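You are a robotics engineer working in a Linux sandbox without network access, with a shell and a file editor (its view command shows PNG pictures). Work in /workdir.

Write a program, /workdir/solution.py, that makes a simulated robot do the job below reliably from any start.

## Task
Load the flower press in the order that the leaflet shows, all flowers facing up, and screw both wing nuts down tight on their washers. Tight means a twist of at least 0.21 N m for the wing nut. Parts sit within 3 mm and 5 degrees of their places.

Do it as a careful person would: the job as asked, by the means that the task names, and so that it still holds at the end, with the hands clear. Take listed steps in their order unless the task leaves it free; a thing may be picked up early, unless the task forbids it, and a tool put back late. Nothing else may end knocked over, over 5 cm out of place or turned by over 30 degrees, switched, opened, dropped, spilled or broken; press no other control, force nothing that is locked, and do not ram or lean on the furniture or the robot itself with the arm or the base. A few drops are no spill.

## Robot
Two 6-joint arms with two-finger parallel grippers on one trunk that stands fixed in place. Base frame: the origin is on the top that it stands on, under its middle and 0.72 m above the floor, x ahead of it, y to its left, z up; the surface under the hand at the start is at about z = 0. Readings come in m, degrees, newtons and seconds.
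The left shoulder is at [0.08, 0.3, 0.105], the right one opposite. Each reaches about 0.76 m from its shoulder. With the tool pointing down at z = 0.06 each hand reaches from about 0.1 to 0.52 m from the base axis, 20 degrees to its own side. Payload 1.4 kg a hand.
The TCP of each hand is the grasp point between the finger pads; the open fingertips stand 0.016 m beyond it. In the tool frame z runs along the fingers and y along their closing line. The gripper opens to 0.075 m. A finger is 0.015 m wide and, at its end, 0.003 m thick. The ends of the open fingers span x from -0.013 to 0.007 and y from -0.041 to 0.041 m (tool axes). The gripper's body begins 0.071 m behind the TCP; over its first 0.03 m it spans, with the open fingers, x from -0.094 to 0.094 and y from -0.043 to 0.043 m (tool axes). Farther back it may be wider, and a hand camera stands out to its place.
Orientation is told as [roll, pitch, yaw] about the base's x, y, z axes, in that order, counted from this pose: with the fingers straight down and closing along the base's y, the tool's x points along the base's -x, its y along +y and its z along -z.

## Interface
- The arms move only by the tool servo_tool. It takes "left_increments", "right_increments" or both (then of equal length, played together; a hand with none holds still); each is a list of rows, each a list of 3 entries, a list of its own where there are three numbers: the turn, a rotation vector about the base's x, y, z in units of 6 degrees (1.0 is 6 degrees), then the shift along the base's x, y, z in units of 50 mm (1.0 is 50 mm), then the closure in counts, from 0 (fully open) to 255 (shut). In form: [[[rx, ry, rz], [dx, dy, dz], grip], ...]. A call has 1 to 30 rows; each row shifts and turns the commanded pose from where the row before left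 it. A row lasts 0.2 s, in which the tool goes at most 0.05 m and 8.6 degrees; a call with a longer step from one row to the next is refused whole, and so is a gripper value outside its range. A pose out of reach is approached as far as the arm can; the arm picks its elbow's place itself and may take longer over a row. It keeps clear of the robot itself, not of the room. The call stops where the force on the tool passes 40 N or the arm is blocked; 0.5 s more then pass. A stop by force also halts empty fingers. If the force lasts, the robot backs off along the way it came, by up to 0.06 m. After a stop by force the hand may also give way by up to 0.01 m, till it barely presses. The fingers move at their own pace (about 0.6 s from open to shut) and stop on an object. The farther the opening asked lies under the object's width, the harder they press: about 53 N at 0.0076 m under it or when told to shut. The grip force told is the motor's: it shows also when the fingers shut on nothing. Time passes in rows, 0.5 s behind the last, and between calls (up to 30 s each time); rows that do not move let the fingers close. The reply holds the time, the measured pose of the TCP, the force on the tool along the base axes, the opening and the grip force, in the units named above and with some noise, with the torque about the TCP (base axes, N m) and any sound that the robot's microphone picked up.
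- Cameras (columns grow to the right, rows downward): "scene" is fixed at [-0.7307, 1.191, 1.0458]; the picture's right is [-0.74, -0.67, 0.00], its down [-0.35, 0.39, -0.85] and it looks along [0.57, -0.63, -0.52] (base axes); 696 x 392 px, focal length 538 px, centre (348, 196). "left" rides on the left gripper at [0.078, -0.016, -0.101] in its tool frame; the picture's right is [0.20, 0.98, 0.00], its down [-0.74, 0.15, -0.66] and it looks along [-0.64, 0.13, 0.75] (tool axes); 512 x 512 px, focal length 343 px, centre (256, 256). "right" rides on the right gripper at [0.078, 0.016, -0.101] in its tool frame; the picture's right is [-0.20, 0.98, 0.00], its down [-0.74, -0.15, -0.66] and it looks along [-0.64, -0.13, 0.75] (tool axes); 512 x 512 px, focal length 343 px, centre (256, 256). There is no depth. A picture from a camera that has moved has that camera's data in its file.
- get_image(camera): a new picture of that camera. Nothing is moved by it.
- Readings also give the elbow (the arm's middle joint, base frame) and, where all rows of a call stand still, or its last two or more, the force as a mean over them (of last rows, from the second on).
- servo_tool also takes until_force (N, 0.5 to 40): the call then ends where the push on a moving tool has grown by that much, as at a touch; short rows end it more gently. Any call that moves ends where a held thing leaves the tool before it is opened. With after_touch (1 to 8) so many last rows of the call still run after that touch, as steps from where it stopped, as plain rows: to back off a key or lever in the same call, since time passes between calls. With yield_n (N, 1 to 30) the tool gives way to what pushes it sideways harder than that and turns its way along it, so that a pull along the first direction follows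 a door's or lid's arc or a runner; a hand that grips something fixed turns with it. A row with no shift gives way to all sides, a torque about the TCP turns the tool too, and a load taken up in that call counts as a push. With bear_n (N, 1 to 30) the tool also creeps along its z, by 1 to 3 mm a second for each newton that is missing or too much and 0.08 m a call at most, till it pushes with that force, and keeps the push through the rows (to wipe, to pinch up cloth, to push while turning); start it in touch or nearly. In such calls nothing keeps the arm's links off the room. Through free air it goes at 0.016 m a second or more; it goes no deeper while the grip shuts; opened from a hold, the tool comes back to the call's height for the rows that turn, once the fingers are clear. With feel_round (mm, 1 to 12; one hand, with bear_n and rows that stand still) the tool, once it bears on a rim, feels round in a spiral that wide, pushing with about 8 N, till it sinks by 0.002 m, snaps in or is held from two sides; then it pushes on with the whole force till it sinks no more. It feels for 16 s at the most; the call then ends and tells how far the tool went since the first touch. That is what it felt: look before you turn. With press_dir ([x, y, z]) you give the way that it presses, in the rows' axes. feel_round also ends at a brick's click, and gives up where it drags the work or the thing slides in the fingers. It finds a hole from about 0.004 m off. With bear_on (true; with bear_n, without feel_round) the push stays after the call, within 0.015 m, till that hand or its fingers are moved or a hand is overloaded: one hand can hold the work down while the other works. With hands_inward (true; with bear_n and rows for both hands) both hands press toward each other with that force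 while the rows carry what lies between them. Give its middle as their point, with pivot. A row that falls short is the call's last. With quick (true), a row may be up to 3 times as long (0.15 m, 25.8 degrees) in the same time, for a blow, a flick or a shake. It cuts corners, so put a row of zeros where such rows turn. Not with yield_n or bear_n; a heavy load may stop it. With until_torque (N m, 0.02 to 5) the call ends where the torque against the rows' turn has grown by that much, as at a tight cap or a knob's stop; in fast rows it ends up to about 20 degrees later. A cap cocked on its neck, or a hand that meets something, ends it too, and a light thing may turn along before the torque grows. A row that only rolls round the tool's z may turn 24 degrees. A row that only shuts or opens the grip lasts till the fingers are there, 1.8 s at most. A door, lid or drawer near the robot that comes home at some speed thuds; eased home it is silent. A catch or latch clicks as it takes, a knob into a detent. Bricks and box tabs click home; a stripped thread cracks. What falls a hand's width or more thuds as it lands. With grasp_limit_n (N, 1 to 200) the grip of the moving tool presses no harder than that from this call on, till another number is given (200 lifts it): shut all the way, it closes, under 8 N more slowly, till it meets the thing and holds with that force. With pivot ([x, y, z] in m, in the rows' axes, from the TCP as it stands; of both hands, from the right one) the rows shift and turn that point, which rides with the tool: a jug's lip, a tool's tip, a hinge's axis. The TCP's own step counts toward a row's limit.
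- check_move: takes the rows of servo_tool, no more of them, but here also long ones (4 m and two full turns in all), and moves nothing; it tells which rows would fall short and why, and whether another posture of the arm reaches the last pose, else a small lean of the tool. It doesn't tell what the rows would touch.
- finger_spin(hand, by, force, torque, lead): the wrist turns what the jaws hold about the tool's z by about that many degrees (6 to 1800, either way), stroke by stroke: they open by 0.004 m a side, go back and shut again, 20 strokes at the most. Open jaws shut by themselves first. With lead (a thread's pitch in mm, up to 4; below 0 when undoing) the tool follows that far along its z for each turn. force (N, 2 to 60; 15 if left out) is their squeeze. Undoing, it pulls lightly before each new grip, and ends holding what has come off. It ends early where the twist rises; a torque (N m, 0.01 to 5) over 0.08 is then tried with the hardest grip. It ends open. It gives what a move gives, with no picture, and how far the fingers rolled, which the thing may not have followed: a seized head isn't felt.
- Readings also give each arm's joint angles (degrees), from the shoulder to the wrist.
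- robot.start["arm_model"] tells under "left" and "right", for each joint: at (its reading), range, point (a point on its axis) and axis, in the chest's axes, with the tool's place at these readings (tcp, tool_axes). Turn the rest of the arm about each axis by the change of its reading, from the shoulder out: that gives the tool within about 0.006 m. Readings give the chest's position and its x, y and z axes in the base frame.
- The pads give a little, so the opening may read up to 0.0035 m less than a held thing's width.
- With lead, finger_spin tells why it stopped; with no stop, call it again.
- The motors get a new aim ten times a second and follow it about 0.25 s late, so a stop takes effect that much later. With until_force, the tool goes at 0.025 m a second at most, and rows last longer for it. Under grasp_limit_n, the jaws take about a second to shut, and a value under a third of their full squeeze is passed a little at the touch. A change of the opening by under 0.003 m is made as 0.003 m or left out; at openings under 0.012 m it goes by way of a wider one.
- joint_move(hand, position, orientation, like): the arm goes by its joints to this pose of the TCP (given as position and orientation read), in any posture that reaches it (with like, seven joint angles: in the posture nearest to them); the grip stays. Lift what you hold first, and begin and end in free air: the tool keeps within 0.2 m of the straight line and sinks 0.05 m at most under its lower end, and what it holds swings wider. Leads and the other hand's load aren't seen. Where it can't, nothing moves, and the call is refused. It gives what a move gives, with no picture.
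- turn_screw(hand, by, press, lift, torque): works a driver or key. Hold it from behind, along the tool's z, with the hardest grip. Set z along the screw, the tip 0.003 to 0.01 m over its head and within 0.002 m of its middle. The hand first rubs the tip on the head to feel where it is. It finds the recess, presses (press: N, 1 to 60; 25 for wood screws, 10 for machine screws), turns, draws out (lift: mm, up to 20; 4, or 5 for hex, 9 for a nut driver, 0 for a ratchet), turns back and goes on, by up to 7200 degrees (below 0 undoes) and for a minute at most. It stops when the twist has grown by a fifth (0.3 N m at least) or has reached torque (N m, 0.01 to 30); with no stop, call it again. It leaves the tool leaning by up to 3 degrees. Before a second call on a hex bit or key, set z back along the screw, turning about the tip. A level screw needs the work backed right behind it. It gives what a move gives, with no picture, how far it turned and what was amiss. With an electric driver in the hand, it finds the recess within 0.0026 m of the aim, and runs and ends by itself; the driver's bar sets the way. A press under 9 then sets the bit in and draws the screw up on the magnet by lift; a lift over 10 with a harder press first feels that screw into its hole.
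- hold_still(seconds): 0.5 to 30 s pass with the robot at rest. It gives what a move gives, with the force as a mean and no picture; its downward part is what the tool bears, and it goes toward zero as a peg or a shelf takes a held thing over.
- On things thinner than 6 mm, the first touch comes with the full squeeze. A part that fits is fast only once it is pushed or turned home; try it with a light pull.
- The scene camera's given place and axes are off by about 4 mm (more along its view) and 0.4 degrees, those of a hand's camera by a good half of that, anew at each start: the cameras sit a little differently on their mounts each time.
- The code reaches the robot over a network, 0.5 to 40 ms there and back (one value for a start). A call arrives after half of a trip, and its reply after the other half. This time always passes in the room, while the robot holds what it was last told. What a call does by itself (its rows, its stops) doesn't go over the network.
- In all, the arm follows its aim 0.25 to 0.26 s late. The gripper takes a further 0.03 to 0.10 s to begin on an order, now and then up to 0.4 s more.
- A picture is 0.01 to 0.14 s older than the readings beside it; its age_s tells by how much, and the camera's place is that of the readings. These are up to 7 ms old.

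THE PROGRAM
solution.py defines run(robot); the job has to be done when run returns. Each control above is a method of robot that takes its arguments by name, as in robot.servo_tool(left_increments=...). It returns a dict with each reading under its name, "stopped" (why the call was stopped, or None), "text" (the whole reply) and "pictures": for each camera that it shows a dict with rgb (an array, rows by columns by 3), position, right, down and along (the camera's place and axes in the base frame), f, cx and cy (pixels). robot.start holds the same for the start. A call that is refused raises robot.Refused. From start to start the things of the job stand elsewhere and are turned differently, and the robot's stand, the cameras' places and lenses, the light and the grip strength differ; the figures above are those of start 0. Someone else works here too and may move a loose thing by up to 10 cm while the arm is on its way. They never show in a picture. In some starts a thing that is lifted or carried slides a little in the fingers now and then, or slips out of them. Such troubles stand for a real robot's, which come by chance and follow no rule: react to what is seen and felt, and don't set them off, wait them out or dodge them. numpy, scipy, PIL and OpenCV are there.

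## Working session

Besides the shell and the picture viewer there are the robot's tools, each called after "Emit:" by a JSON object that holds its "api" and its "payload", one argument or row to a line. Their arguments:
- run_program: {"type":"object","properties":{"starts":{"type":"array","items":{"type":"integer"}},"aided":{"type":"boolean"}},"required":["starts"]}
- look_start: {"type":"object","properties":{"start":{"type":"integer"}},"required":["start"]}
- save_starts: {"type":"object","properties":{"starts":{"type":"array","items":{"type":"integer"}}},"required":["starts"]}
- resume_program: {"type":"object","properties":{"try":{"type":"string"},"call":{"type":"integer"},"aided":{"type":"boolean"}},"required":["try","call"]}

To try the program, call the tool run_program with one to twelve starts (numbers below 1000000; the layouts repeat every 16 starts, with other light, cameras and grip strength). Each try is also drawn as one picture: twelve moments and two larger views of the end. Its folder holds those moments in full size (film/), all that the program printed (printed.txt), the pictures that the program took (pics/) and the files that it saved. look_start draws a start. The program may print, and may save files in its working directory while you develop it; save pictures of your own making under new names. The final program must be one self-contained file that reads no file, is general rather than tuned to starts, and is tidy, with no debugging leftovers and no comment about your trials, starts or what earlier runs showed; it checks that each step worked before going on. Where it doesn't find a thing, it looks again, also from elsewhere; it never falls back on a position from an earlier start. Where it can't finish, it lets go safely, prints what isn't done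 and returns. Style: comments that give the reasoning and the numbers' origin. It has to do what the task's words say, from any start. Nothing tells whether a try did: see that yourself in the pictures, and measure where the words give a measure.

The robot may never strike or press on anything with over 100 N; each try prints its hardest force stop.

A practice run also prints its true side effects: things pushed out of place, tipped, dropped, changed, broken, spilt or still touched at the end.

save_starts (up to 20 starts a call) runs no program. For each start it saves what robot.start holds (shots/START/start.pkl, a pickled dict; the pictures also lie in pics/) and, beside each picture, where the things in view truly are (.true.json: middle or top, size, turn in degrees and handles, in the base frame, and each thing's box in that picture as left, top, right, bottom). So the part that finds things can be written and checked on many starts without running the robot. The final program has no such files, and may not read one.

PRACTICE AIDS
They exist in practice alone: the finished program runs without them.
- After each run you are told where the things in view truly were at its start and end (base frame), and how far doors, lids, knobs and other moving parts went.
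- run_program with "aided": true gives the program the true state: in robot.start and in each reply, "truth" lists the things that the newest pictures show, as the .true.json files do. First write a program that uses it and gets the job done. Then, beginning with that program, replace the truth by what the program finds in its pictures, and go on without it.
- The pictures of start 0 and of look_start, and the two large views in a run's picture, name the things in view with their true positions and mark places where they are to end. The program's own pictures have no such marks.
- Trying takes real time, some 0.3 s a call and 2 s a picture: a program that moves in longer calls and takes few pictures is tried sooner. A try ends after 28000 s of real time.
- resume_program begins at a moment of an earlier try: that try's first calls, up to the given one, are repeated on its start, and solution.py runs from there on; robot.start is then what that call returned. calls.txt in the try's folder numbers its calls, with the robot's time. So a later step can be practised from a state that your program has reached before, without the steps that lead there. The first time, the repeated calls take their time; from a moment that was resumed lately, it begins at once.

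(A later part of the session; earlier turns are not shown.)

```bash
cd /workdir/dev; ls -la; wc -l p*.py; cat build.py dbg.py full.py ed.py
```

```text
total 952
drwxr-xr-x  2 agent agent   4096 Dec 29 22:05 .
drwxr-xr-x 12 agent agent   4096 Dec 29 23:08 ..
-rw-r--r--  1 agent agent    256 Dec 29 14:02 build.py
-rw-r--r--  1 agent agent 483630 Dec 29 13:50 cal.pkl
-rw-r--r--  1 agent agent   4296 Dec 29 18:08 dbg.py
-rw-r--r--  1 agent agent   1655 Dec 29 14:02 e1.py
-rw-r--r--  1 agent agent   2688 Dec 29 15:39 e10.py
-rw-r--r--  1 agent agent   2196 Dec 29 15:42 e11.py
-rw-r--r--  1 agent agent   1691 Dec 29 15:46 e12.py
-rw-r--r--  1 agent agent   2009 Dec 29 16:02 e13.py
-rw-r--r--  1 agent agent   1280 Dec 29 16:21 e14.py
-rw-r--r--  1 agent agent   1430 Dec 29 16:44 e15.py
-rw-r--r--  1 agent agent    550 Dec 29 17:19 e16.py
-rw-r--r--  1 agent agent    174 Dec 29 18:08 e17.py
-rw-r--r--  1 agent agent   1312 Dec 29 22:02 e18.py
-rw-r--r--  1 agent agent    678 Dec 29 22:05 e19.py
-rw-r--r--  1 agent agent   1081 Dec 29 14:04 e2.py
-rw-r--r--  1 agent agent   1414 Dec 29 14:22 e3.py
-rw-r--r--  1 agent agent   1310 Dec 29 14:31 e4.py
-rw-r--r--  1 agent agent    694 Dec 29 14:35 e5.py
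-rw-r--r--  1 agent agent   3950 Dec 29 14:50 e6.py
-rw-r--r--  1 agent agent   1352 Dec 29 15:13 e7.py
-rw-r--r--  1 agent agent   2198 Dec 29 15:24 e8.py
-rw-r--r--  1 agent agent   3239 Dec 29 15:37 e9.py
-rw-r--r--  1 agent agent    347 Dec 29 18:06 ed.py
-rw-r--r--  1 agent agent     50 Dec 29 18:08 full.py
-rw-r--r--  1 agent agent    825 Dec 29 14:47 lg.py
-rw-r--r--  1 agent agent   1222 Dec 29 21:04 mkbolt.py
-rw-r--r--  1 agent agent    742 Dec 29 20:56 mknuts.py
-rw-r--r--  1 agent agent   1503 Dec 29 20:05 mkset.py
-rw-r--r--  1 agent agent   3470 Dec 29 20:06 off.py
-rw-r--r--  1 agent agent   2904 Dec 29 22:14 p1_geom.py
-rw-r--r--  1 agent agent  13091 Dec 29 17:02 p2_view.py
-rw-r--r--  1 agent agent  12582 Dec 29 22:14 p3_shape.py
-rw-r--r--  1 agent agent   3622 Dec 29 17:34 p3r_read.py
-rw-r--r--  1 agent agent  24448 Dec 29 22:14 p4_arm.py
-rw-r--r--  1 agent agent  10033 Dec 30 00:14 p5_parts.py
-rw-r--r--  1 agent agent  12824 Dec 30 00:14 p5s_find.py
-rw-r--r--  1 agent agent  24716 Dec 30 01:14 p6_job.py
-rw-r--r--  1 agent agent  25518 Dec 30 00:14 p7_press.py
-rwxr-xr-x  1 agent agent    416 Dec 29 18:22 rp.sh
-rw-r--r--  1 agent agent    614 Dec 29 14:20 sheet.py
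-rw-r--r--  1 agent agent   1145 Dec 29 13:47 t1.py
-rw-r--r--  1 agent agent    767 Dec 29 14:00 t10.py
-rw-r--r--  1 agent agent   1044 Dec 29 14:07 t11.py
-rw-r--r--  1 agent agent    792 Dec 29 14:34 t12.py
-rw-r--r--  1 agent agent    650 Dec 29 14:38 t13.py
-rw-r--r--  1 agent agent    681 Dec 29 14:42 t14.py
-rw-r--r--  1 agent agent   3129 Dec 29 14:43 t15.py
-rw-r--r--  1 agent agent   1766 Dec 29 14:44 t16.py
-rw-r--r--  1 agent agent   1165 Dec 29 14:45 t17.py
-rw-r--r--  1 agent agent   1412 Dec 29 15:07 t18.py
-rw-r--r--  1 agent agent    241 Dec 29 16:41 t19.py
-rw-r--r--  1 agent agent    819 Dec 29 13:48 t2.py
-rw-r--r--  1 agent agent    597 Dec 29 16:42 t20.py
-rw-r--r--  1 agent agent    302 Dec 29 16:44 t21.py
-rw-r--r--  1 agent agent    976 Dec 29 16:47 t22.py
-rw-r--r--  1 agent agent    477 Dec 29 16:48 t23.py
-rw-r--r--  1 agent agent   1634 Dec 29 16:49 t24.py
-rw-r--r--  1 agent agent    958 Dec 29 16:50 t25.py
-rw-r--r--  1 agent agent    547 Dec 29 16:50 t26.py
-rw-r--r--  1 agent agent    861 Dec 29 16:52 t27.py
-rw-r--r--  1 agent agent    794 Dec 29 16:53 t28.py
-rw-r--r--  1 agent agent    767 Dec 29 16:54 t29.py
-rw-r--r--  1 agent agent   2400 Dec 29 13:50 t3.py
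-rw-r--r--  1 agent agent    972 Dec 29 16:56 t30.py
-rw-r--r--  1 agent agent   1214 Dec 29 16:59 t31.py
-rw-r--r--  1 agent agent   1370 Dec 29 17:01 t32.py
-rw-r--r--  1 agent agent   2598 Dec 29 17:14 t33.py
-rw-r--r--  1 agent agent    947 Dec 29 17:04 t34.py
-rw-r--r--  1 agent agent   1414 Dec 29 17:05 t35.py
-rw-r--r--  1 agent agent   1069 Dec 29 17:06 t36.py
-rw-r--r--  1 agent agent    923 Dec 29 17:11 t37.py
-rw-r--r--  1 agent agent    460 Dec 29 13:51 t4.py
-rw-r--r--  1 agent agent    338 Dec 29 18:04 t40.py
-rw-r--r--  1 agent agent    456 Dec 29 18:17 t41.py
-rw-r--r--  1 agent agent    311 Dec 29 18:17 t42.py
-rw-r--r--  1 agent agent    739 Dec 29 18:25 t43.py
-rw-r--r--  1 agent agent    697 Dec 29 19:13 t44.py
-rw-r--r--  1 agent agent   2599 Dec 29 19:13 t45.py
-rw-r--r--  1 agent agent   2722 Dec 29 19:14 t46.py
-rw-r--r--  1 agent agent    557 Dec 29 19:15 t47.py
-rw-r--r--  1 agent agent    785 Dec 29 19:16 t48.py
-rw-r--r--  1 agent agent    437 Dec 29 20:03 t49.py
-rw-r--r--  1 agent agent   1835 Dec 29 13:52 t5.py
-rw-r--r--  1 agent agent   1841 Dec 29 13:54 t6.py
-rw-r--r--  1 agent agent    684 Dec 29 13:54 t7.py
-rw-r--r--  1 agent agent    723 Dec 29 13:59 t8.py
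-rw-r--r--  1 agent agent    710 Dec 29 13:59 t9.py
-rw-r--r--  1 agent agent   1617 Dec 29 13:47 v0.py
-rw-r--r--  1 agent agent   4041 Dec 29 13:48 v1.py
   103 p1_geom.py
   227 p2_view.py
   225 p3_shape.py
    59 p3r_read.py
   448 p4_arm.py
   185 p5_parts.py
   219 p5s_find.py
   430 p6_job.py
   495 p7_press.py
  2391 total
import sys,glob
parts=sorted(glob.glob('/workdir/dev/p[0-9]*_*.py'))
src=''.join(open(p).read() for p in parts)
for e in sys.argv[1:]: src+='\n\n'+open('/workdir/dev/'+e).read()
open('/workdir/solution.py','w').write(src)
compile(src,'solution.py','exec')
import pickle,sys
np.set_printoptions(linewidth=200,suppress=True,precision=2)
def show(t): return np.r_[np.degrees(t[:3]),t[3:]*1e3]
def sp(T): return show(twist_between(np.eye(4),T))
DBG=open('debug.txt','w')
def debug(*a): print('[%d #%d]'%(len(LOG)-1,SPY[0].n),*a,file=DBG,flush=True)
SPY=[]
class Spy:
    def __init__(s,robot): s.r=robot; s.start=robot.start; s.Refused=robot.Refused; s.f=open('replies.txt','w'); s.n=0; s.truth=None; SPY.append(s)
    def __getattr__(s,name):
        fn=getattr(s.r,name)
        def call(**k):
            r=fn(**k); s.n+=1
            if r.get('truth'): s.truth=r['truth']
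            a={x:(np.round(np.sum([np.r_[np.array(w[0])*6,np.array(w[1])*50] for w in y],0),2).tolist(),len(y),y[-1][2]) if x.endswith('increments') else y for x,y in k.items()}
            other='right_' if 'left' in str(k) else 'left_'
            s.f.write('#%d %s %s\n   stopped=%r %s\n'%(s.n,name,a,r.get('stopped'),' | '.join(l for l in r['text'].split('\n') if not l.startswith((other,'chest')) and 'elbow:' not in l) if name!='get_image' else '')); s.f.flush()
            return r
        return call
REAL_LOOK=Arm.look
LOG=[]; LOGF=open('log.pkl','wb')
def look(a,afresh=False,tag=''):
    v=REAL_LOOK(a,afresh); tag=tag or sys._getframe(1).f_code.co_name; v.fixed=v.surprise is not None; v.n=len(LOG)
    if afresh or not v.fixed or np.abs(show(v.surprise)).max()>2.5: debug('look',len(LOG),a.hand[0],tag,show(v.surprise) if v.fixed else 'UNFIXED')
    d=dict(tag=tag,hand=a.hand,rgb=cv2.imencode('.png',v.rgb.astype(np.uint8))[1],fixed=v.fixed,f=v.f,centre=v.centre,pose=v.pose,tool=v.tool,opening=a.opening,truth=getattr(a.robot,'truth',None)); pickle.dump(d,LOGF); LOGF.flush(); LOG.append(0); return v
Arm.look=look
def spy(a,target,dist,yaw,pitch,pixel=(256,110)):
    T=tool_pose((0,0,0),yaw,pitch); C=T@a.camera
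    ray=unit(C[:3,:3]@np.r_[(np.array(pixel)-256)/343,1])
    return shift(np.array(target)-dist*ray-C[:3,3])@T
def things(robot,name):
    t=robot.truth; t=t['things'] if isinstance(t,dict) else t
    return [x for x in t if name in x['name'] and x['centre'][2]>-.02]
def flat(o,depth=0):
    """objects -> plain data"""
    if isinstance(o,(Arm,)): return ('Arm',o.hand)
    return o
def checkpoint(job,name):
    """Saves the job's state; resume at call SPY[0].n."""
    import io
    class P(pickle.Pickler):
        def persistent_id(s,o):
            if isinstance(o,Spy): return 'robot'
            if isinstance(o,type) and globals().get(o.__name__) is o: return 'c:'+o.__name__
            for k in('SHEET','BOARD','NUT','WASHER'):
                if o is globals()[k]: return 'c:'+k
    def plain(o):
        return o
    for a in job.arms: a.reply={k:v for k,v in a.reply.items() if k!='pictures'}; a.tip_views=[None]*len(a.tip_views)
    with open('ck_%s.pkl'%name,'wb') as f: P(f,protocol=2).dump((SPY[0].n,job))
    debug('checkpoint',name,SPY[0].n)
def restore(robot,path):
    class U(pickle.Unpickler):
        def persistent_load(s,k): return robot if k=='robot' else globals()[k[2:]]
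    n,job=U(open(path,'rb')).load(); robot.n=n
    return job
REAL_PLAY=Arm.play_rows; MOVF=open('moves.pkl','wb')
def play_rows(a,aims,**o):
    before=(a.aim,a.told,a.joints)
    try: return REAL_PLAY(a,aims,**o)
    finally:
        pickle.dump(dict(n=SPY[0].n,hand=a.hand,before=before,aims=aims[-4:],count=len(aims),told=a.told,joints=a.joints,options=o,force=a.force,torque=a.torque,stopped=a.reply['stopped'],load=a.load.name if a.load else None,by=sys._getframe(2).f_code.co_name+'/'+sys._getframe(3).f_code.co_name,t=a.reply['time_s']),MOVF); MOVF.flush()
Arm.play_rows=play_rows
def restore_any(robot,name):
    import glob
    for p in sorted(glob.glob('/workdir/runs/*/ck_%s.pkl'%name),reverse=True):
        try: job=restore(robot,p)
        except Exception as e: continue
        a=job.active
        if np.abs(np.array(a.reply[a.hand+'_position'])-robot.start[a.hand+'_position']).max()<.0004 and abs(a.reply['time_s']-robot.start['time_s'])<3:
            debug('restored',p); fresh=Job.__new__(Job)
            for k,v in dict(stray=None).items():
                if not hasattr(job,k): setattr(job,k,v)
            for a in job.arms: a.kin.limits[2,0]=np.radians(32)
            return job
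    raise SystemExit('no checkpoint')
REAL_RUN=run
def run(robot): REAL_RUN(Spy(robot))
def sub(f,a,b):
    s=open(f).read(); assert s.count(a)==1,(f,a[:60],s.count(a)); open(f,'w').write(s.replace(a,b))
def span(f,a,z,b):
    """replace from the start of a up to the start of z"""
    s=open(f).read(); assert s.count(a)==1,(f,a[:60],s.count(a)); i=s.index(a); j=s.index(z,i+len(a)) if z else len(s); open(f,'w').write(s[:i]+b+s[j:])
```

```bash
cd /workdir/dev; cat p5_parts.py p6_job.py
```

```text
# ---------------------------------------------------------------------------
# The parts, and the ways to take them
# ---------------------------------------------------------------------------

HARDEST = 200                    # as a grip limit, this lifts the limit
OPEN_HAND = hand_points(MAX_OPENING)
FINGER_ROOM = 0.012              # the open fingers stand this much wider than the part


class Grip:
    """A point of a part between the pads, which close along a line of it (both in the part's frame).
    depths: how far the fingertips should reach past the point, and how far they must.
    span: the width there, if it is a place where the part may turn as the fingers close."""

    def __init__(self, part, point, closing, pitch, depths, span=None, roll=0):
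        self.part, self.point, self.closing, self.depths = part, point, closing, depths
        self.pitch, self.roll, self.exact = pitch, roll, span is None
        if self.exact:   # the pads give by up to 3.5 mm, and a part that is gripped a little askew reads wider
            self.widths = (part.width - 3.5 * MM, part.width + 2.5 * MM)
            self.opening, self.squeeze = part.width + FINGER_ROOM, part.squeeze
        else:            # closing hard at once, the fingers would knock it round against the table
            self.widths = (5 * MM, span + 5 * MM)
            self.opening, self.squeeze = span + 9 * MM, 12
        self.hand = hand_points(np.mean(self.widths), self.opening)

    def tool(self, relief, pose=None):
        """The tool's pose, as deep as the things around allow; None if that is not deep enough."""
        pose = self.part.pose if pose is None else pose
        point, closing, needed = carry(pose, self.point), pose[:3, :3] @ self.closing, self.depths[1]
        if not isinstance(self.part, Strip):   # closing up a slope, a fingertip would pass over the lower side
            closing, needed = unit(closing * [1, 1, 0]), needed + abs(closing[2]) * self.widths[0] / 2
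        down = unit(closing[2] * closing - EZ)
        tool = (frame(np.c_[np.cross(closing, down), closing, down], point) @ turn(EX, self.roll)
                @ turn(EY, -self.pitch) @ shift(-TIP_MIDDLE, 0, self.depths[0] - TIP))
        tool = shift(0, 0, max(0, -relief.clearance(tool, self.hand))) @ tool
        return tool if TIP - carry(inverse(tool), point)[2] > needed else None


class Part:
    """A loose part. pose is where it was last seen; in_hand is its pose in the tool's frame."""
    # How far off a pose may be when it is looked at again (degrees, metres), for the fits.
    spread = (2, 3, 3, 4 * MM, 4 * MM, 3 * MM)
    reaches = (10, 6, 4, 2.5, 1.5)
    slip = (3, 4, 3, 3 * MM, 3 * MM, 3 * MM)   # likewise, in the hand
    sure = True                      # whether its sighting leaves no doubt that it is there

    def __init__(self, name, shape, width, squeeze, holes):
        self.name, self.shape = name, shape
        self.width, self.squeeze = width, squeeze   # between the fingers, and their force in N
        self.holes = np.array(holes, float)         # where the bolts enter it
        self.pose = self.in_hand = self.grip = self.support = self.merit = None

    def seen(self, fit, view):
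        """Takes a fit as its pose. Its merit is the greater, the more of it showed and the nearer."""
        self.pose, self.support = fit.pose, fit.support
        self.merit = fit.support ** 2 * fit.count / np.linalg.norm(fit.pose[:3, 3] - view.eye)
        return self

    def corners(self, pose=None):
        return carry(self.pose if pose is None else pose, np.vstack(self.shape.pieces))

    def is_at(self, pose):
        """Whether something seen at this pose is this same part."""
        return np.linalg.norm(pose[:2, 3] - self.pose[:2, 3]) < 0.018

    def underside(self, pose):
        return self.corners(pose)

    def resting(self, pose, relief, gap=0.0):
        """The pose raised or lowered till the part is gap above what lies under it."""
        points = self.underside(pose)
        return shift(0, 0, gap - (points[:, 2] - relief.under(points)).min()) @ pose

    def refit(self, views, spread=None):
        """The best fit within a centimetre or so of where it was last seen."""
        guesses = [shift(x * MM, y * MM, 0) @ self.pose for x in (0, -6, 6) for y in (0, -6, 6)]
        return best_fit(self.shape, guesses, views, spread or self.spread, self.reaches, 0.55)


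class Strip(Part):
    """A pad, a blotter or the lid. It is held by its long edges, so nothing touches the flowers."""
    FACE = np.array([[x, y, 0] for x in np.arange(-99, 100, 3) for y in np.arange(-26, 27, 4)
                     if np.hypot(abs(x) - HOLE_SPAN / MM, y) > 8]) * MM   # points all over it, except at the holes

    def __init__(self, name):
        # The gentlest grips that keep them from turning in the fingers; far too little to buckle a sheet.
        shape, width, self.thickness, squeeze = {"pad": (SHEET, 0.054, 0.004, 8), "lid": (BOARD, 0.056, 0.010, 25)
                                                 }.get(name, (SHEET, 0.054, 0.002, 5))
        super().__init__(name, shape, width, squeeze, [[x, 0, -self.thickness] for x in (-HOLE_SPAN, HOLE_SPAN)])

    def is_at(self, pose):
        seen = inverse(self.pose) @ pose
        return abs(seen[0, 3]) < 0.1 and abs(seen[1, 3]) < 0.025 and abs(seen[1, 0]) < 0.2

    def underside(self, pose):
        return carry(pose, self.FACE - self.thickness * EZ)

    def lies_on(self, pose):
        """Whether some of it is above a strip at that pose."""
        points = carry(inverse(pose) @ self.pose, self.FACE)
        above = points[(np.abs(points[:, :2]) < [HALF_LENGTH, 0.028]).all(1), 2]
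        return len(above) > 5 and above.mean() > 0

    def grips(self):
        """Near its middle, so that it hangs level, and with both holes in the camera's view.
        The first ones bring it onto the press the way round that the leaflet draws."""
        depths = (min(self.thickness + 3 * MM, 10 * MM), 0.0)
        return [Grip(self, way * x * EX, way * EY, pitch, depths) for way in (1, -1)
                for pitch in (15, 28, 0) for x in (-0.018, 0.0, -0.036, 0.018)]


class Washer(Part):
    spread = (1, 1, 0, 3 * MM, 3 * MM, 0.2 * MM)   # it lies flat, at a height that is known
    reaches = (6, 4, 2.5, 1.5)
    slip = (4, 4, 0, 2 * MM, 2 * MM, MM)
    thickness = WASHER_THICKNESS

    def __init__(self):
        super().__init__("washer", WASHER, 0.018, HARDEST, [[0, 0, -WASHER_THICKNESS]])

    def grips(self):
        return [Grip(self, np.zeros(3), self.pose[:3, :3].T @ turn(EZ, yaw)[:3, 1], pitch, (3.2 * MM, 0.0))
                for pitch in (0, 20, 40, -25) for yaw in (-90, 90, -60, 60, -120, 120, -30, 30, 0, -150, 150, 180)]


class Nut(Part):
    """A wing nut. It is handled by the tips of its wings, and by its hub where they can't be reached."""
    TILTS = (117, 97, 133, 149)      # of its bore: lying on the flat, or partly on the mat's edge
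    spread = (1.5, 1.5, 6, 3 * MM, 3 * MM, 0.3 * MM)   # one picture can't tell how far off so small a thing is
    ROUGH = (6, 6, 6, 3 * MM, 3 * MM, 2 * MM)          # while it isn't known how it lies
    reaches = (6, 4, 4, 2.5, 1.5)
    slip = (6, 2, 2, 0.5 * MM, 2 * MM, 2 * MM)

    def __init__(self):
        super().__init__("wing nut", NUT, 2 * WING_TIP[0], HARDEST, [[0, 0, 0]])
        self.free_twists = []        # what the wrist felt while the nut still ran freely on its bolt
        self.tight = False

    @property
    def tilt(self):
        return angle_between(self.pose[:3, 2], EZ)

    @property
    def wings(self):
        return heading(self.pose[:3, 0])

    @property
    def threaded(self):
        """Whether it has been run so far down a bolt that it can't have come off."""
        return len(self.free_twists) > 3 and self.pose[2, 3] < BOLT_TOP - 3.5 * MM

    def wing_grips(self, pitches):
        """The fingertips stay 5 mm above its seat, so that they clear the washer."""
        return [Grip(self, WING_TIP[1] * EZ, way * EX, pitch, (WING_TIP[1] - 5 * MM, 0.5 * MM))
                for pitch in pitches for way in (1, -1)]

    def useful_grips(self, pose):
        """The grips by which it can be screwed on, or else stood up, from this pose.
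        For that, the hand leans as far toward the wings as the table allows. On the raised lid it can lean the
        other way by 45 degrees (fingers' backs down) or 60 (camera down). From the tilt that is left, the
        nut falls onto its seat by itself if that is under 47 degrees; 35 leaves a margin."""
        tilt, grips = angle_between(pose[:3, 2], EZ), []
        if tilt < 20:
            return self.wing_grips([0])
        for grip in self.wing_grips((40, 35, 30, 25, 20, -30, -25, -20, -15, -10)):
            camera_side = np.cross(pose[:3, :3] @ grip.closing, -EZ) @ pose[:3, 2]
            left = tilt - abs(grip.pitch) - (45 if grip.pitch > 0 else 60)
            if camera_side * grip.pitch > 0 and left < 36:
                grips.append((abs(left - 22), grip))
        return [grip for _, grip in sorted(grips, key=lambda entry: entry[0])]

    def grips(self):
        """Any grip that will do to move it, the most upright first. Close to the robot itself,
        there may be room for the hand only if it leans sideways."""
        across = self.pose[:3, :3].T @ unit(np.cross(EZ, self.pose[:3, 0]))
        along = self.pose[:3, :3].T @ unit(self.pose[:3, 0] * [1, 1, 0])
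        leans = [(pitch, 0) for pitch in range(-35, 46, 5)]
        leans += [(pitch, roll) for pitch in range(-24, 25, 12) for roll in (-20, -12, 12, 20)]
        for pitch, roll in sorted(leans, key=lambda lean: abs(lean[0]) + 2 * abs(lean[1])):
            yield from self.wing_grips([pitch]) * (roll == 0)
            for skew in (0, 0.2, -0.2, 0.4, -0.4, 0.6, -0.6):
                yield from (Grip(self, 5 * MM * EZ, way * unit(across + skew * along), pitch, (5 * MM, -MM),
                                 (15.5 + 14 * abs(skew)) * MM, roll) for way in (1, -1))


# ---------------------------------------------------------------------------
# The workplace: what is where, and taking and laying down any part
# ---------------------------------------------------------------------------

# Where an arm first looks at the mat: x, y, z, yaw and pitch for the left one, mirrored for the right.
# The postures differ widely, so that each joint's error shows, and together they cover the arm's racks.
TOUR = ((-0.04, 0.10, 0.12, -45, 10), (-0.05, 0.20, 0.13, -5, 10), (-0.06, 0.33, 0.13, -10, 10),
        (-0.04, 0.27, 0.11, -60, 10), (-0.07, 0.24, 0.11, 25, 15), (0.00, 0.14, 0.11, -95, 10),
        (-0.04, 0.15, 0.10, -130, 0), (-0.02, 0.38, 0.11, -40, 20))
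TABLE_EDGE = (MAT_HALF[0], 0.145)   # x and z: the raised table with the leaflet begins right behind the mat
WRIST_MIDDLE, WRIST_RADIUS = (-0.044, 0, -0.166), 0.095   # in the tool's frame; the radius takes in its motors
STRIPS = {"pad": 4, "pink": 1, "yellow": 1, "purple": 1, "lid": 1}


class Workplace:
    def __init__(self, robot):
        mat = find_mat(View(robot.start["pictures"]["scene"]))
        if mat is None:
            mat = find_mat(View(robot.get_image(camera="scene")["pictures"]["scene"]))
        if mat is None:
            raise Trouble("the mat with the press does not show")
        self.arms = [Arm(robot, hand, mat) for hand in ("left", "right")]
        # The nearer arm works at the press. The other one brings it what it can't reach.
        self.main, self.helper = self.arms[::1 if mat[1, 3] >= 0 else -1]
        self.active = None
        self.press = turn(EZ, -90 * self.main.side)   # x along it, away from the main arm
        self.top = BASE_TOP          # of the stack
        self.fitted = []             # the washers and nuts that are on the bolts
        self.loose = []              # the parts that lie about, as far as they are known
        self.left = dict(STRIPS, **{"washer": 2, "wing nut": 2})   # how many are still to be fitted
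        self.hint = np.zeros(3)      # where a part was last lost
        self.stray = None            # its name, until it has been looked for
        self.mistaken = []           # poses at which a closer look found nothing

    # -- room ----------------------------------------------------------------

    def use(self, arm):
        """Only one arm works at a time. The other waits, swung outward."""
        if arm is not self.active:
            self.park(self.arms[arm is self.arms[0]])
            self.active = arm
        return arm

    def turn_to(self, side):
        """Washers and nuts need an upright hand, so each bolt is served by the nearer arm."""
        self.main, self.helper = sorted(self.arms, key=lambda arm: arm.distance(self.bolt(side)))

    def nearest(self, spot):
        """The arms by their distance from a spot. Changing arms is worth 0.1 m."""
        return sorted(self.arms, key=lambda arm: arm.distance(spot) - 0.1 * (arm is self.active))

    @staticmethod
    def park(arm):
        if arm.fixes:
            arm.rise()
        arm.swing(45)

    def relief(self, without=None, loose=True, top=None):
        """What stands on the table. The hand itself never goes over the raised one."""
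        things = [block(0, 0, *MAT_HALF, MAT_TOP), block(TABLE_EDGE[0] + 0.3, 0, 0.3, 0.7, 1.0)]
        things += [block(x, y, 0.003, 0.023, RAIL_TOP) for x in (-0.055, 0.055) for y in RAIL_ROWS]
        things += [ring(5 * MM, PEDESTAL_TOP) + [x, y, 0] for x, y in PEDESTALS]
        things += [carry(self.press, points) for points in (
            block(0, 0, 0.106, 0.034, BASE_TOP), block(0, 0, HALF_LENGTH, 0.028, top or self.top),
            ring(3 * MM, BOLT_TOP, -HOLE_SPAN), ring(3 * MM, BOLT_TOP, HOLE_SPAN))]
        # The robot's own mast, in three steps, and each arm's foot, with a berth for the hand's body, on its plate.
        own = [ring(0.052, 0.047), ring(0.045, 0.093), ring(0.030, 1.0)]
        own += [points + arm.kin.points[0] * [1, 1, 0] for arm in self.arms for points in (
            ring(0.045, 0.15), block(0, 0, 0.025, 0.115, 0.05), block(0, 0, 0.04, 0.1, 0.005))]
        base = max(self.arms, key=lambda arm: len(arm.fixes)).base
        things += [carry(base, points) for points in own]
        return Relief(things + [part.corners() for part in self.fitted + self.loose * loose if part is not without])

    @staticmethod
    def fits(arm, tool, hand, relief, margin=JOINT_MARGIN):
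        """Whether the hand gets down to a pose, clear of its joints' ends and of things."""
        if tool is None or any(apart(tool, pose) < 0.03 for pose in arm.barred):
            return False
        if np.linalg.norm(np.maximum((carry(tool, WRIST_MIDDLE)[::2] - TABLE_EDGE) * [-1, 1], 0)) < WRIST_RADIUS:
            return False
        if arm.room(tool) < margin:
            return False
        way = arm.way_up(tool)[::-1] + [tool]
        passed = [between(a, b, share) for a, b in zip(way, way[1:]) for share in (0, 0.25, 0.5, 0.75, 1)]
< truncated lines 272-349 >
...d all(
                    (part.sure, part.merit) > (other.sure, other.merit) for other in same):
                self.loose = [other for other in self.loose if other not in same] + [part]

    def doubted(self, pose):
        return sum(np.linalg.norm(pose[:2, 3] - other[:2, 3]) < 0.012 for other in self.mistaken)

    def known(self, name):
        """The loose parts of a name: the likeliest first, then those nearest to where one was last."""
        return sorted((part for part in self.loose if part.name == name), key=lambda part: (
            2 * self.doubted(part.pose) + (part.support < 0.5 or not part.sure), np.linalg.norm(part.pose[:2, 3] - self.hint[:2])))

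    def search(self, name, count):
        """Looks over the table until count parts of a name are known: outward from where a part was last,
        first the near spots, these again from another side, then likewise the far ones."""
        xs = (-0.03, -0.16) if name in STRIPS else (-0.11, -0.21, 0.04)
        spots = sorted(((x, y, 0.01) for x in xs for y in np.arange(-0.45, 0.46, 0.15)),
                       key=lambda spot: np.linalg.norm(spot - self.hint))
        near, far, earlier = [(*self.hint[:2], 0.01)] + spots[:4], spots[4:], {}
        for spot in near * 2 + far * 2:
            if sum(part.sure and not self.doubted(part.pose) for part in self.known(name)) >= count:
                break
            view = self.look_at(np.array(spot), earlier.get(spot, ()), 0.125 if name in STRIPS else 0.105)
            if view is not None:
                earlier[spot] = [view]
                # What fell near the press may lie on top of it.
                on_stack = np.linalg.norm(spot) < 0.2 and self.top > 0.025
                self.note(view, name, [0.014, self.top + 4 * MM] if on_stack else [0.014])

    def find(self, name):
        """A loose part of this name. One that has gone astray is looked for first: it may lie on others."""
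        stray, self.stray = self.stray, None
        if stray:
            self.search(stray, min(len(self.known(stray)) + 1, self.left[stray]))
        if stray != name:
            self.search(name, 1)
        if not self.known(name):
            raise Trouble(f"no {name} is to be found")
        return self.known(name)[0]

    def forget(self, part):
        self.loose = [other for other in self.loose if other is not part]
        self.hint = part.pose[:3, 3]

    def fit_bolts(self, view, foot, sides=(-1, 1)):
        """The press's pose, fitted to what shows of its bolts above the height foot."""
        return Fit(bolts_shape(foot + MM, sides), self.press, [view], [0, 0, 0.5, 1.5 * MM, 1.5 * MM, 0],
                   (6, 4, 3, 2, 1.5),
                   ignore=lambda points, pixels, view: ~view.shows(pixels) | (points[:, 2] < foot + 1.5 * MM))

    def measure_press(self, view, sides=(-1, 1)):
        """The base has a millimetre or two of play in its cradle, so the bolts are measured again and again."""
        fit = self.fit_bolts(view, self.top + 2 * MM * bool(self.fitted), sides)
        debug('press', sp(fit.pose), round(fit.support, 2), [(carry(fit.pose, [s * HOLE_SPAN, 0, 0]) - self.bolt(s))[:2] * 1e3 for s in sides])
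        if fit.support > 0.4:
            self.press = fit.pose

    def bolt(self, side):
        return carry(self.press, [side * HOLE_SPAN, 0, 0])

    def press_view(self, aside=0.0):
        """A picture along the press, with both bolts in it."""
        arm = self.use(self.main)
        arm.aim_opening(max(arm.opening, 0.06))   # or the fingers would hide the nearer one
        arm.travel(tool_pose((aside / 4, 0.05 * arm.side, 0.1), (300 * aside - 90) * arm.side, 10))
        return arm.look()

    # -- taking and laying down ----------------------------------------------

    def choose(self, arm, part, grips, top=None, slacks=(2 * MM, 0)):
        """The first of these grips that the arm can make, or None. Those come first that leave the fingers
        room even if the part turns out to lie a little off."""
        relief, grips = self.relief(without=part, top=top), list(grips)
        for slack in slacks:
            for grip in grips:
                if (all(grip.tool(relief, shift(off) @ part.pose) is not None for off in ring(slack, 0, count=4))
                        and self.can_go(arm, grip.tool(relief), grip.hand, relief)):
                    debug('grip', arm.hand, part.name, grip.exact, grip.pitch, grip.roll, round(tool_yaw(grip.tool(relief))), grip.tool(relief)[:3, 3] * 1e3, round(arm.room(grip.tool(relief))), slack)
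                    return grip
        return None

    def straddle(self, arm, grip):
        """Brings the open fingers down beside a part. Someone may move it meanwhile, so it is looked at
        from just above, and again when the fingers are down."""
        part, relief = grip.part, self.relief(without=grip.part)
        self.use(arm).aim_opening(grip.opening)
        goal, down = grip.tool(relief), False
        for _ in range(8):
            # Fingertips that rub on the table can't be steered, so they touch it only at the very end.
            lift = max(2.5 * MM - relief.clearance(goal, grip.hand), 0) if down else HOVER
            if down:
                arm.move(shift(0, 0, lift) @ goal, 0.05)
                arm.settle(shift(0, 0, lift) @ goal, level=MM, height=0.6 * MM, tries=5)
            else:
                arm.travel(shift(0, 0, lift) @ goal)
            view = arm.look()
            fit = Fit(part.shape, part.pose, [view], part.spread, part.reaches) if down else part.refit([view])
            debug('down' if down else 'hover', part.name, sp(fit.pose), round(fit.support, 2), show(twist_between(part.pose, fit.pose)), show(twist_between(shift(0, 0, lift) @ goal, arm.pose)), arm.force)
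            if down:
                down = fit.support > 0.6 * part.support and np.linalg.norm((fit.pose - part.pose)[:3, 3]) < 4 * MM
                if down and np.linalg.norm((arm.pose - goal)[:2, 3]) < 1.8 * MM:
                    if lift > 0.5 * MM:
                        arm.move(goal, 0.03)
                    return
                continue
            if fit.support < min(0.35, 0.7 * part.support) or isinstance(part, Strip) and not is_strip(part.name, view, fit):
                self.mistaken.append(part.pose)
                raise Lost(part, "is not where it was seen")
            before, goal = goal, grip.tool(relief, part.seen(fit, view).pose)
            if goal is None:
                raise Lost(part, "lies with no room for the fingers")
            down = apart(before, goal) < 8 * MM
        raise Trouble(f"the fingers don't get beside the {part.name}")

    def pick(self, arm, grip):
        """Grips a part and lifts it."""
        part = grip.part
        self.straddle(arm, grip)
        arm.set_opening(0, grasp_limit_n=grip.squeeze)
        if not grip.exact:   # a light grip may only be wedged on a slanted face; a hard one seats the part
            arm.send([arm.aim] * 2, grasp_limit_n=HARDEST)
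        debug('closed', arm.opening, arm.squeeze, arm.force)
        if not (arm.holds and grip.widths[0] < arm.opening < grip.widths[1]):
            arm.set_opening(grip.opening)
            raise Lost(part, f"was missed by the {arm.hand} hand")
        part.in_hand = inverse(arm.pose) @ part.pose
        if grip.exact:
            # While it still rests on something, its height is known, and so its place in the hand shows best.
            view = arm.look()
            fit = Fit(part.shape, part.pose, [view], [0.5, 0.5, part.spread[2], 2 * MM, 2 * MM, 0.3 * MM], part.reaches)
            debug('gripped', sp(inverse(part.pose) @ fit.pose), round(fit.support, 2), sp(inverse(view.tool) @ fit.pose))
            part.in_hand = inverse(view.tool) @ fit.pose
        arm.load, part.grip = part, grip
        self.forget(part)
        arm.rise()

    def track(self, arm, needed=True):
        """Measures afresh how the part lies in the hand, since it may have slid. Returns its true pose."""
        part, view = arm.load, arm.look()
        guess = view.tool @ part.in_hand
        fit = Fit(part.shape, guess, [view], [0.3] * 3 + [0.2 * MM] * 3, (2.5, 1.5))
        # What slips mostly turns about the line between the fingertips.
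        pivot, line = carry(view.tool, (TIP - 4 * MM) * EZ), view.tool[:3, 1]
        guesses = [shift(z * MM * view.tool[:3, 2] + x * MM * view.tool[:3, 0]) @ turn(line, tilt, pivot) @ guess
                   for tilt in (0, -4, 4, -9, 9, -15, 15) for x, z in ((0, 0), (0, 3), (-5, 0), (5, 0))]
        loose = best_fit(part.shape, guesses, [view], part.slip, (8, 6, 4, 2.5, 1.5), 0.52, axes=guess[:3, :3])
        debug('track', sp(loose.pose), 'slip', sp(inverse(guess) @ loose.pose), round(loose.support, 2), round(fit.support, 2))
        if loose.support > fit.support + 0.05:
            fit = loose
        if fit.support > 0.33:
            part.in_hand = inverse(view.tool) @ fit.pose
        elif needed:
            raise Trouble(f"the {part.name} does not show in the {arm.hand} hand")
        return view.tool @ part.in_hand

    def release(self, arm):
        part, arm.load = arm.load, None
        arm.set_opening(part.grip.opening)
        arm.rise()

    def first_place(self, arm, part, in_hand, places, relief, otherwise=None):
        """The first of these poses of a part to which the arm can bring it."""
        return next((place for place in places
                     if self.can_go(arm, place @ inverse(in_hand), part.grip.hand, relief)), otherwise)

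    def lay(self, arm, place):
        """Sets the held part down at a pose."""
        part = arm.load
        arm.travel(shift(0, 0, HOVER) @ place @ inverse(part.in_hand))
        if isinstance(part, Strip):
            self.track(arm, needed=False)
        goal = place @ inverse(part.in_hand)
        goal = shift(0, 0, max(0, -self.relief().clearance(goal, part.grip.hand))) @ goal
        arm.move(shift(0, 0, 4 * MM) @ goal, 0.05)
        arm.move(goal, 0.03)
        arm.settle(goal, level=2 * MM, height=0.8 * MM, tries=3)
        part.pose, part.support = place, 1.0
        self.loose.append(part)
        self.hint = place[:3, 3]
        self.release(arm)

    def free_places(self, part, pose):
        """Poses in which a part that lay at pose could be laid down, the nearest to the press first:
        level on an empty rack for a strip, else as it lay, turned any way, on a bare part of the mat."""
        relief = self.relief()
        if isinstance(part, Strip):
            way = turn(EZ, 180 * (pose[0, 0] < 0))
            # A little farther from the press than the racks' middles, so that a finger fits in between.
            places = [shift(0, row + 3 * MM * np.sign(row), RAIL_TOP + part.thickness) @ way
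                      for row in sorted(RAIL_ROWS, key=abs)]
            return [shift(0, 0, MM) @ place for place in places
                    if part.resting(place, relief)[2, 3] < place[2, 3] + MM]
        spots = sorted(((x, y, 0) for x in (-0.085, 0, 0.08) for y in np.arange(-0.28, 0.281, 0.035)),
                       key=lambda spot: np.hypot(spot[0] + 0.05, spot[1]))
        return (part.resting(shift(spot) @ turn(EZ, yaw) @ shift(-pose[:3, 3]) @ pose, relief, MM) for spot in spots
                if relief.under(np.vstack([ring(radius * MM, 0) for radius in range(0, 27, 3)]) + spot).max() < MAT_TOP + MM
                for yaw in sorted(range(-180, 180, 30), key=abs))

    def move_part(self, arm, part, suits):
        """Has an arm lay a part down at a free place that suits. Returns whether it found a way to."""
        grip = self.choose(arm, part, part.grips())
        if grip is None:
            return False
        relief, part.grip = self.relief(without=part), grip
        place = self.first_place(arm, part, inverse(grip.tool(relief)) @ part.pose,
                                 filter(suits, self.free_places(part, part.pose)), relief)
        if place is None:
            return False
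        debug('move to', sp(place))
        self.pick(arm, grip)
        self.lay(arm, place)
        return True

    def suits_main(self, grips, place, relief):
        """Whether the main arm could take a part from a place by one of these grips, with room to spare."""
        return any(self.fits(self.main, grip.tool(relief, place), grip.hand, relief, 2 * JOINT_MARGIN) for grip in grips)

    def clear_away(self, strip):
        """Moves a strip that is in the way to an empty rack."""
        if not any(self.move_part(arm, strip, lambda place: True) for arm in (self.main, self.helper)):
            raise Lost(strip, "is in the way, and neither hand gets at it")

    def take(self, part):
        """Takes a strip or a washer with the main arm. If it can't get at it, the other arm brings it nearer."""
        for other in [other for other in self.loose if isinstance(other, Strip) and other is not part]:
            if other.lies_on(part.pose) or other.lies_on(self.press):
                self.clear_away(other)
        def suits(place):
            return self.suits_main(usual, place, self.relief(without=part))

        grips = part.grips()
        usual = grips[:len(grips) // 2]
        grip = self.choose(self.main, part, usual)
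        if grip is None:
            if not self.move_part(self.helper, part, suits):
                # The only racks that both arms reach may be taken by strips that are needed later.
                nearest = sorted((other for other in self.loose if isinstance(other, Strip)
                                  and other.pose[1, 3] * self.main.side < 0), key=lambda other: abs(other.pose[1, 3]))
                if nearest and nearest[0] is not part and self.move_part(
                        self.main, nearest[0], lambda place: place[1, 3] * self.main.side > 0):
                    self.move_part(self.helper, part, suits)
            grip = self.choose(self.main, part, part.grips())
        if grip is None:
            raise Lost(part, "lies where neither hand gets at it")
        self.pick(self.main, grip)

    def recover(self, trouble):
        """After a failed step: nothing in the hands, and the working arm up and out of the way."""
        print(f"Trying again: {trouble}.")
        debug('RECOVER', trouble)
        if isinstance(trouble, Lost):
            self.forget(trouble.part)
            self.stray = trouble.part.name
        arm = self.active
        try:
            if arm.squeeze > 1.0 and not arm.load:
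                arm.set_opening(arm.opening + FINGER_ROOM)
            arm.rise()
            if arm.load:
                part = arm.load
                lying = arm.pose @ part.in_hand
                place = self.first_place(arm, part, part.in_hand, self.free_places(part, lying), self.relief())
                if place is None:
                    raise Trouble(f"there is no place for the {part.name}")
                self.lay(arm, place)
        except Lost as lost:
            self.recover(lost)
```

```bash
cd /workdir/dev; sed -n 82,170p p6_job.py
```

```text
            return False
        if arm.room(tool) < margin:
            return False
        way = arm.way_up(tool)[::-1] + [tool]
        passed = [between(a, b, share) for a, b in zip(way, way[1:]) for share in (0, 0.25, 0.5, 0.75, 1)]
        return (min(relief.clearance(pose, hand) for pose in passed) > -0.1 * MM
                and min(arm.room(pose) for pose in way) > margin)

    def can_go(self, arm, tool, hand, relief):
        """Likewise, and clear of the robot itself."""
        return self.fits(arm, tool, hand, relief) and self.use(arm).follows(arm.way_up(tool)[::-1] + [tool])

    # -- looking -------------------------------------------------------------

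    def calibrate(self, arm):
        """Looks at the mat from each posture of the tour, and again until the arm's model has twice
        foretold where the grid would show to a third of a square. Returns the pictures."""
        views, foretold, relief = [], 0, self.relief()
        self.use(arm)
        for count, (x, y, z, yaw, pitch) in enumerate(TOUR * 2):
            if foretold >= 2 and count >= len(TOUR):
                break
            goal = tool_pose((x, y * arm.side, z), yaw * arm.side, pitch)
            if self.can_go(arm, goal, OPEN_HAND, relief):
                arm.move(goal)
                view = arm.look(afresh=foretold < 2)
                if view.surprise is not None:
                    foretold += len(arm.fixes) > 2 and np.linalg.norm(view.surprise[3:]) < GRID / 3
                    views.append(view)
        if foretold < 2:
            raise Trouble(f"the {arm.hand} camera does not find its place over the mat")
        return views

    def look_at(self, spot, unlike=(), height=CARRY_HEIGHT + 5 * MM):
        """A picture of a spot from as near as may be, not from the side of the pictures in unlike."""
        relief = self.relief()
        for arm in self.nearest(spot):
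            options = []
            for yaw in range(-180, 180, 30):
                # The spot shows above the fingers or, if need be, off to one side or between them.
                for right, down, cost in ((0, -0.42, 0), (-0.37, -0.4, 70), (0.37, -0.4, 70), (0, -0.12, 110)):
                    tool = tool_pose((0, 0, height), yaw, 10)
                    camera = tool @ arm.camera
                    ray = camera[:3, :3] @ [right, down, 1]
                    tool = shift((spot - camera[:3, 3] - ray * (spot[2] - camera[2, 3]) / ray[2])) @ tool
                    if arm.distance(tool[:3, 3]) > FOLDED_REACH and all(
                            angle_between(ray * [1, 1, 0], (spot - view.eye) * [1, 1, 0]) > 55 for view in unlike):
                        options.append((cost + abs(wrap(yaw - tool_yaw(arm.pose))) / 2, tool))
            for _, tool in sorted(options, key=lambda option: option[0]):
                if self.can_go(arm, tool, OPEN_HAND, relief):
                    arm.aim_opening(MAX_OPENING)
                    arm.travel(tool)
                    view = arm.look()
                    for part in self.fitted:   # or it might be taken for a loose one that lies farther off
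                        view.clear &= ~grown(part.shape.mask(view, part.pose), 5)
                    return view
        return None

    def on_press(self, part):
        """Whether a sighting is of something that has been fitted, or of the press's own base.
        A loose strip can hang on one bolt by a hole. It can't hang on both, or be pierced elsewhere."""
        if not isinstance(part, Strip):
            x, y, z = np.abs(carry(inverse(self.press), part.corners().mean(0)))
            return (x < 0.108 and y < 0.036 and z < self.top
                    or any(other.name == part.name and other.is_at(part.pose) for other in self.fitted))
        normal, holes = part.pose[:3, 2], 0
        for side in (-1, 1):
            height = (part.pose[:3, 3] - self.bolt(side)) @ normal / normal[2]
            x, y, _ = np.abs(carry(inverse(part.pose), self.bolt(side) + height * EZ))
            if height < BOLT_TOP - 6 * MM and x < HALF_LENGTH and y < part.width / 2:
                holes += 1 if np.hypot(x - HOLE_SPAN, y) < 6 * MM else 2
        return holes > 1

    def note(self, view, name, heights):
        """Adds what a picture shows of one kind of part to what is known. The better sighting counts."""
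        finder = {"washer": find_washers, "wing nut": find_nuts}.get(name, find_strips)
        relief = self.relief(loose=False)
        for part in (part for height in heights for part in finder(view, relief, height)):
            same = [other for other in self.loose if other.name == part.name and (
                other.is_at(part.pose) or STRIPS.get(part.name) == 1) or type(other) is type(part) and apart(
                other.pose, part.pose) < 8 * MM]
            debug('note', part.name, sp(part.pose), round(part.support, 2), round(part.merit), len(same), self.on_press(part))
            if self.left[part.name] and not self.on_press(part) and all(
                    (part.sure, part.merit) > (other.sure, other.merit) for other in same):
                self.loose = [other for other in self.loose if other not in same] + [part]

    def doubted(self, pose):
        return sum(np.linalg.norm(pose[:2, 3] - other[:2, 3]) < 0.012 for other in self.mistaken)
```

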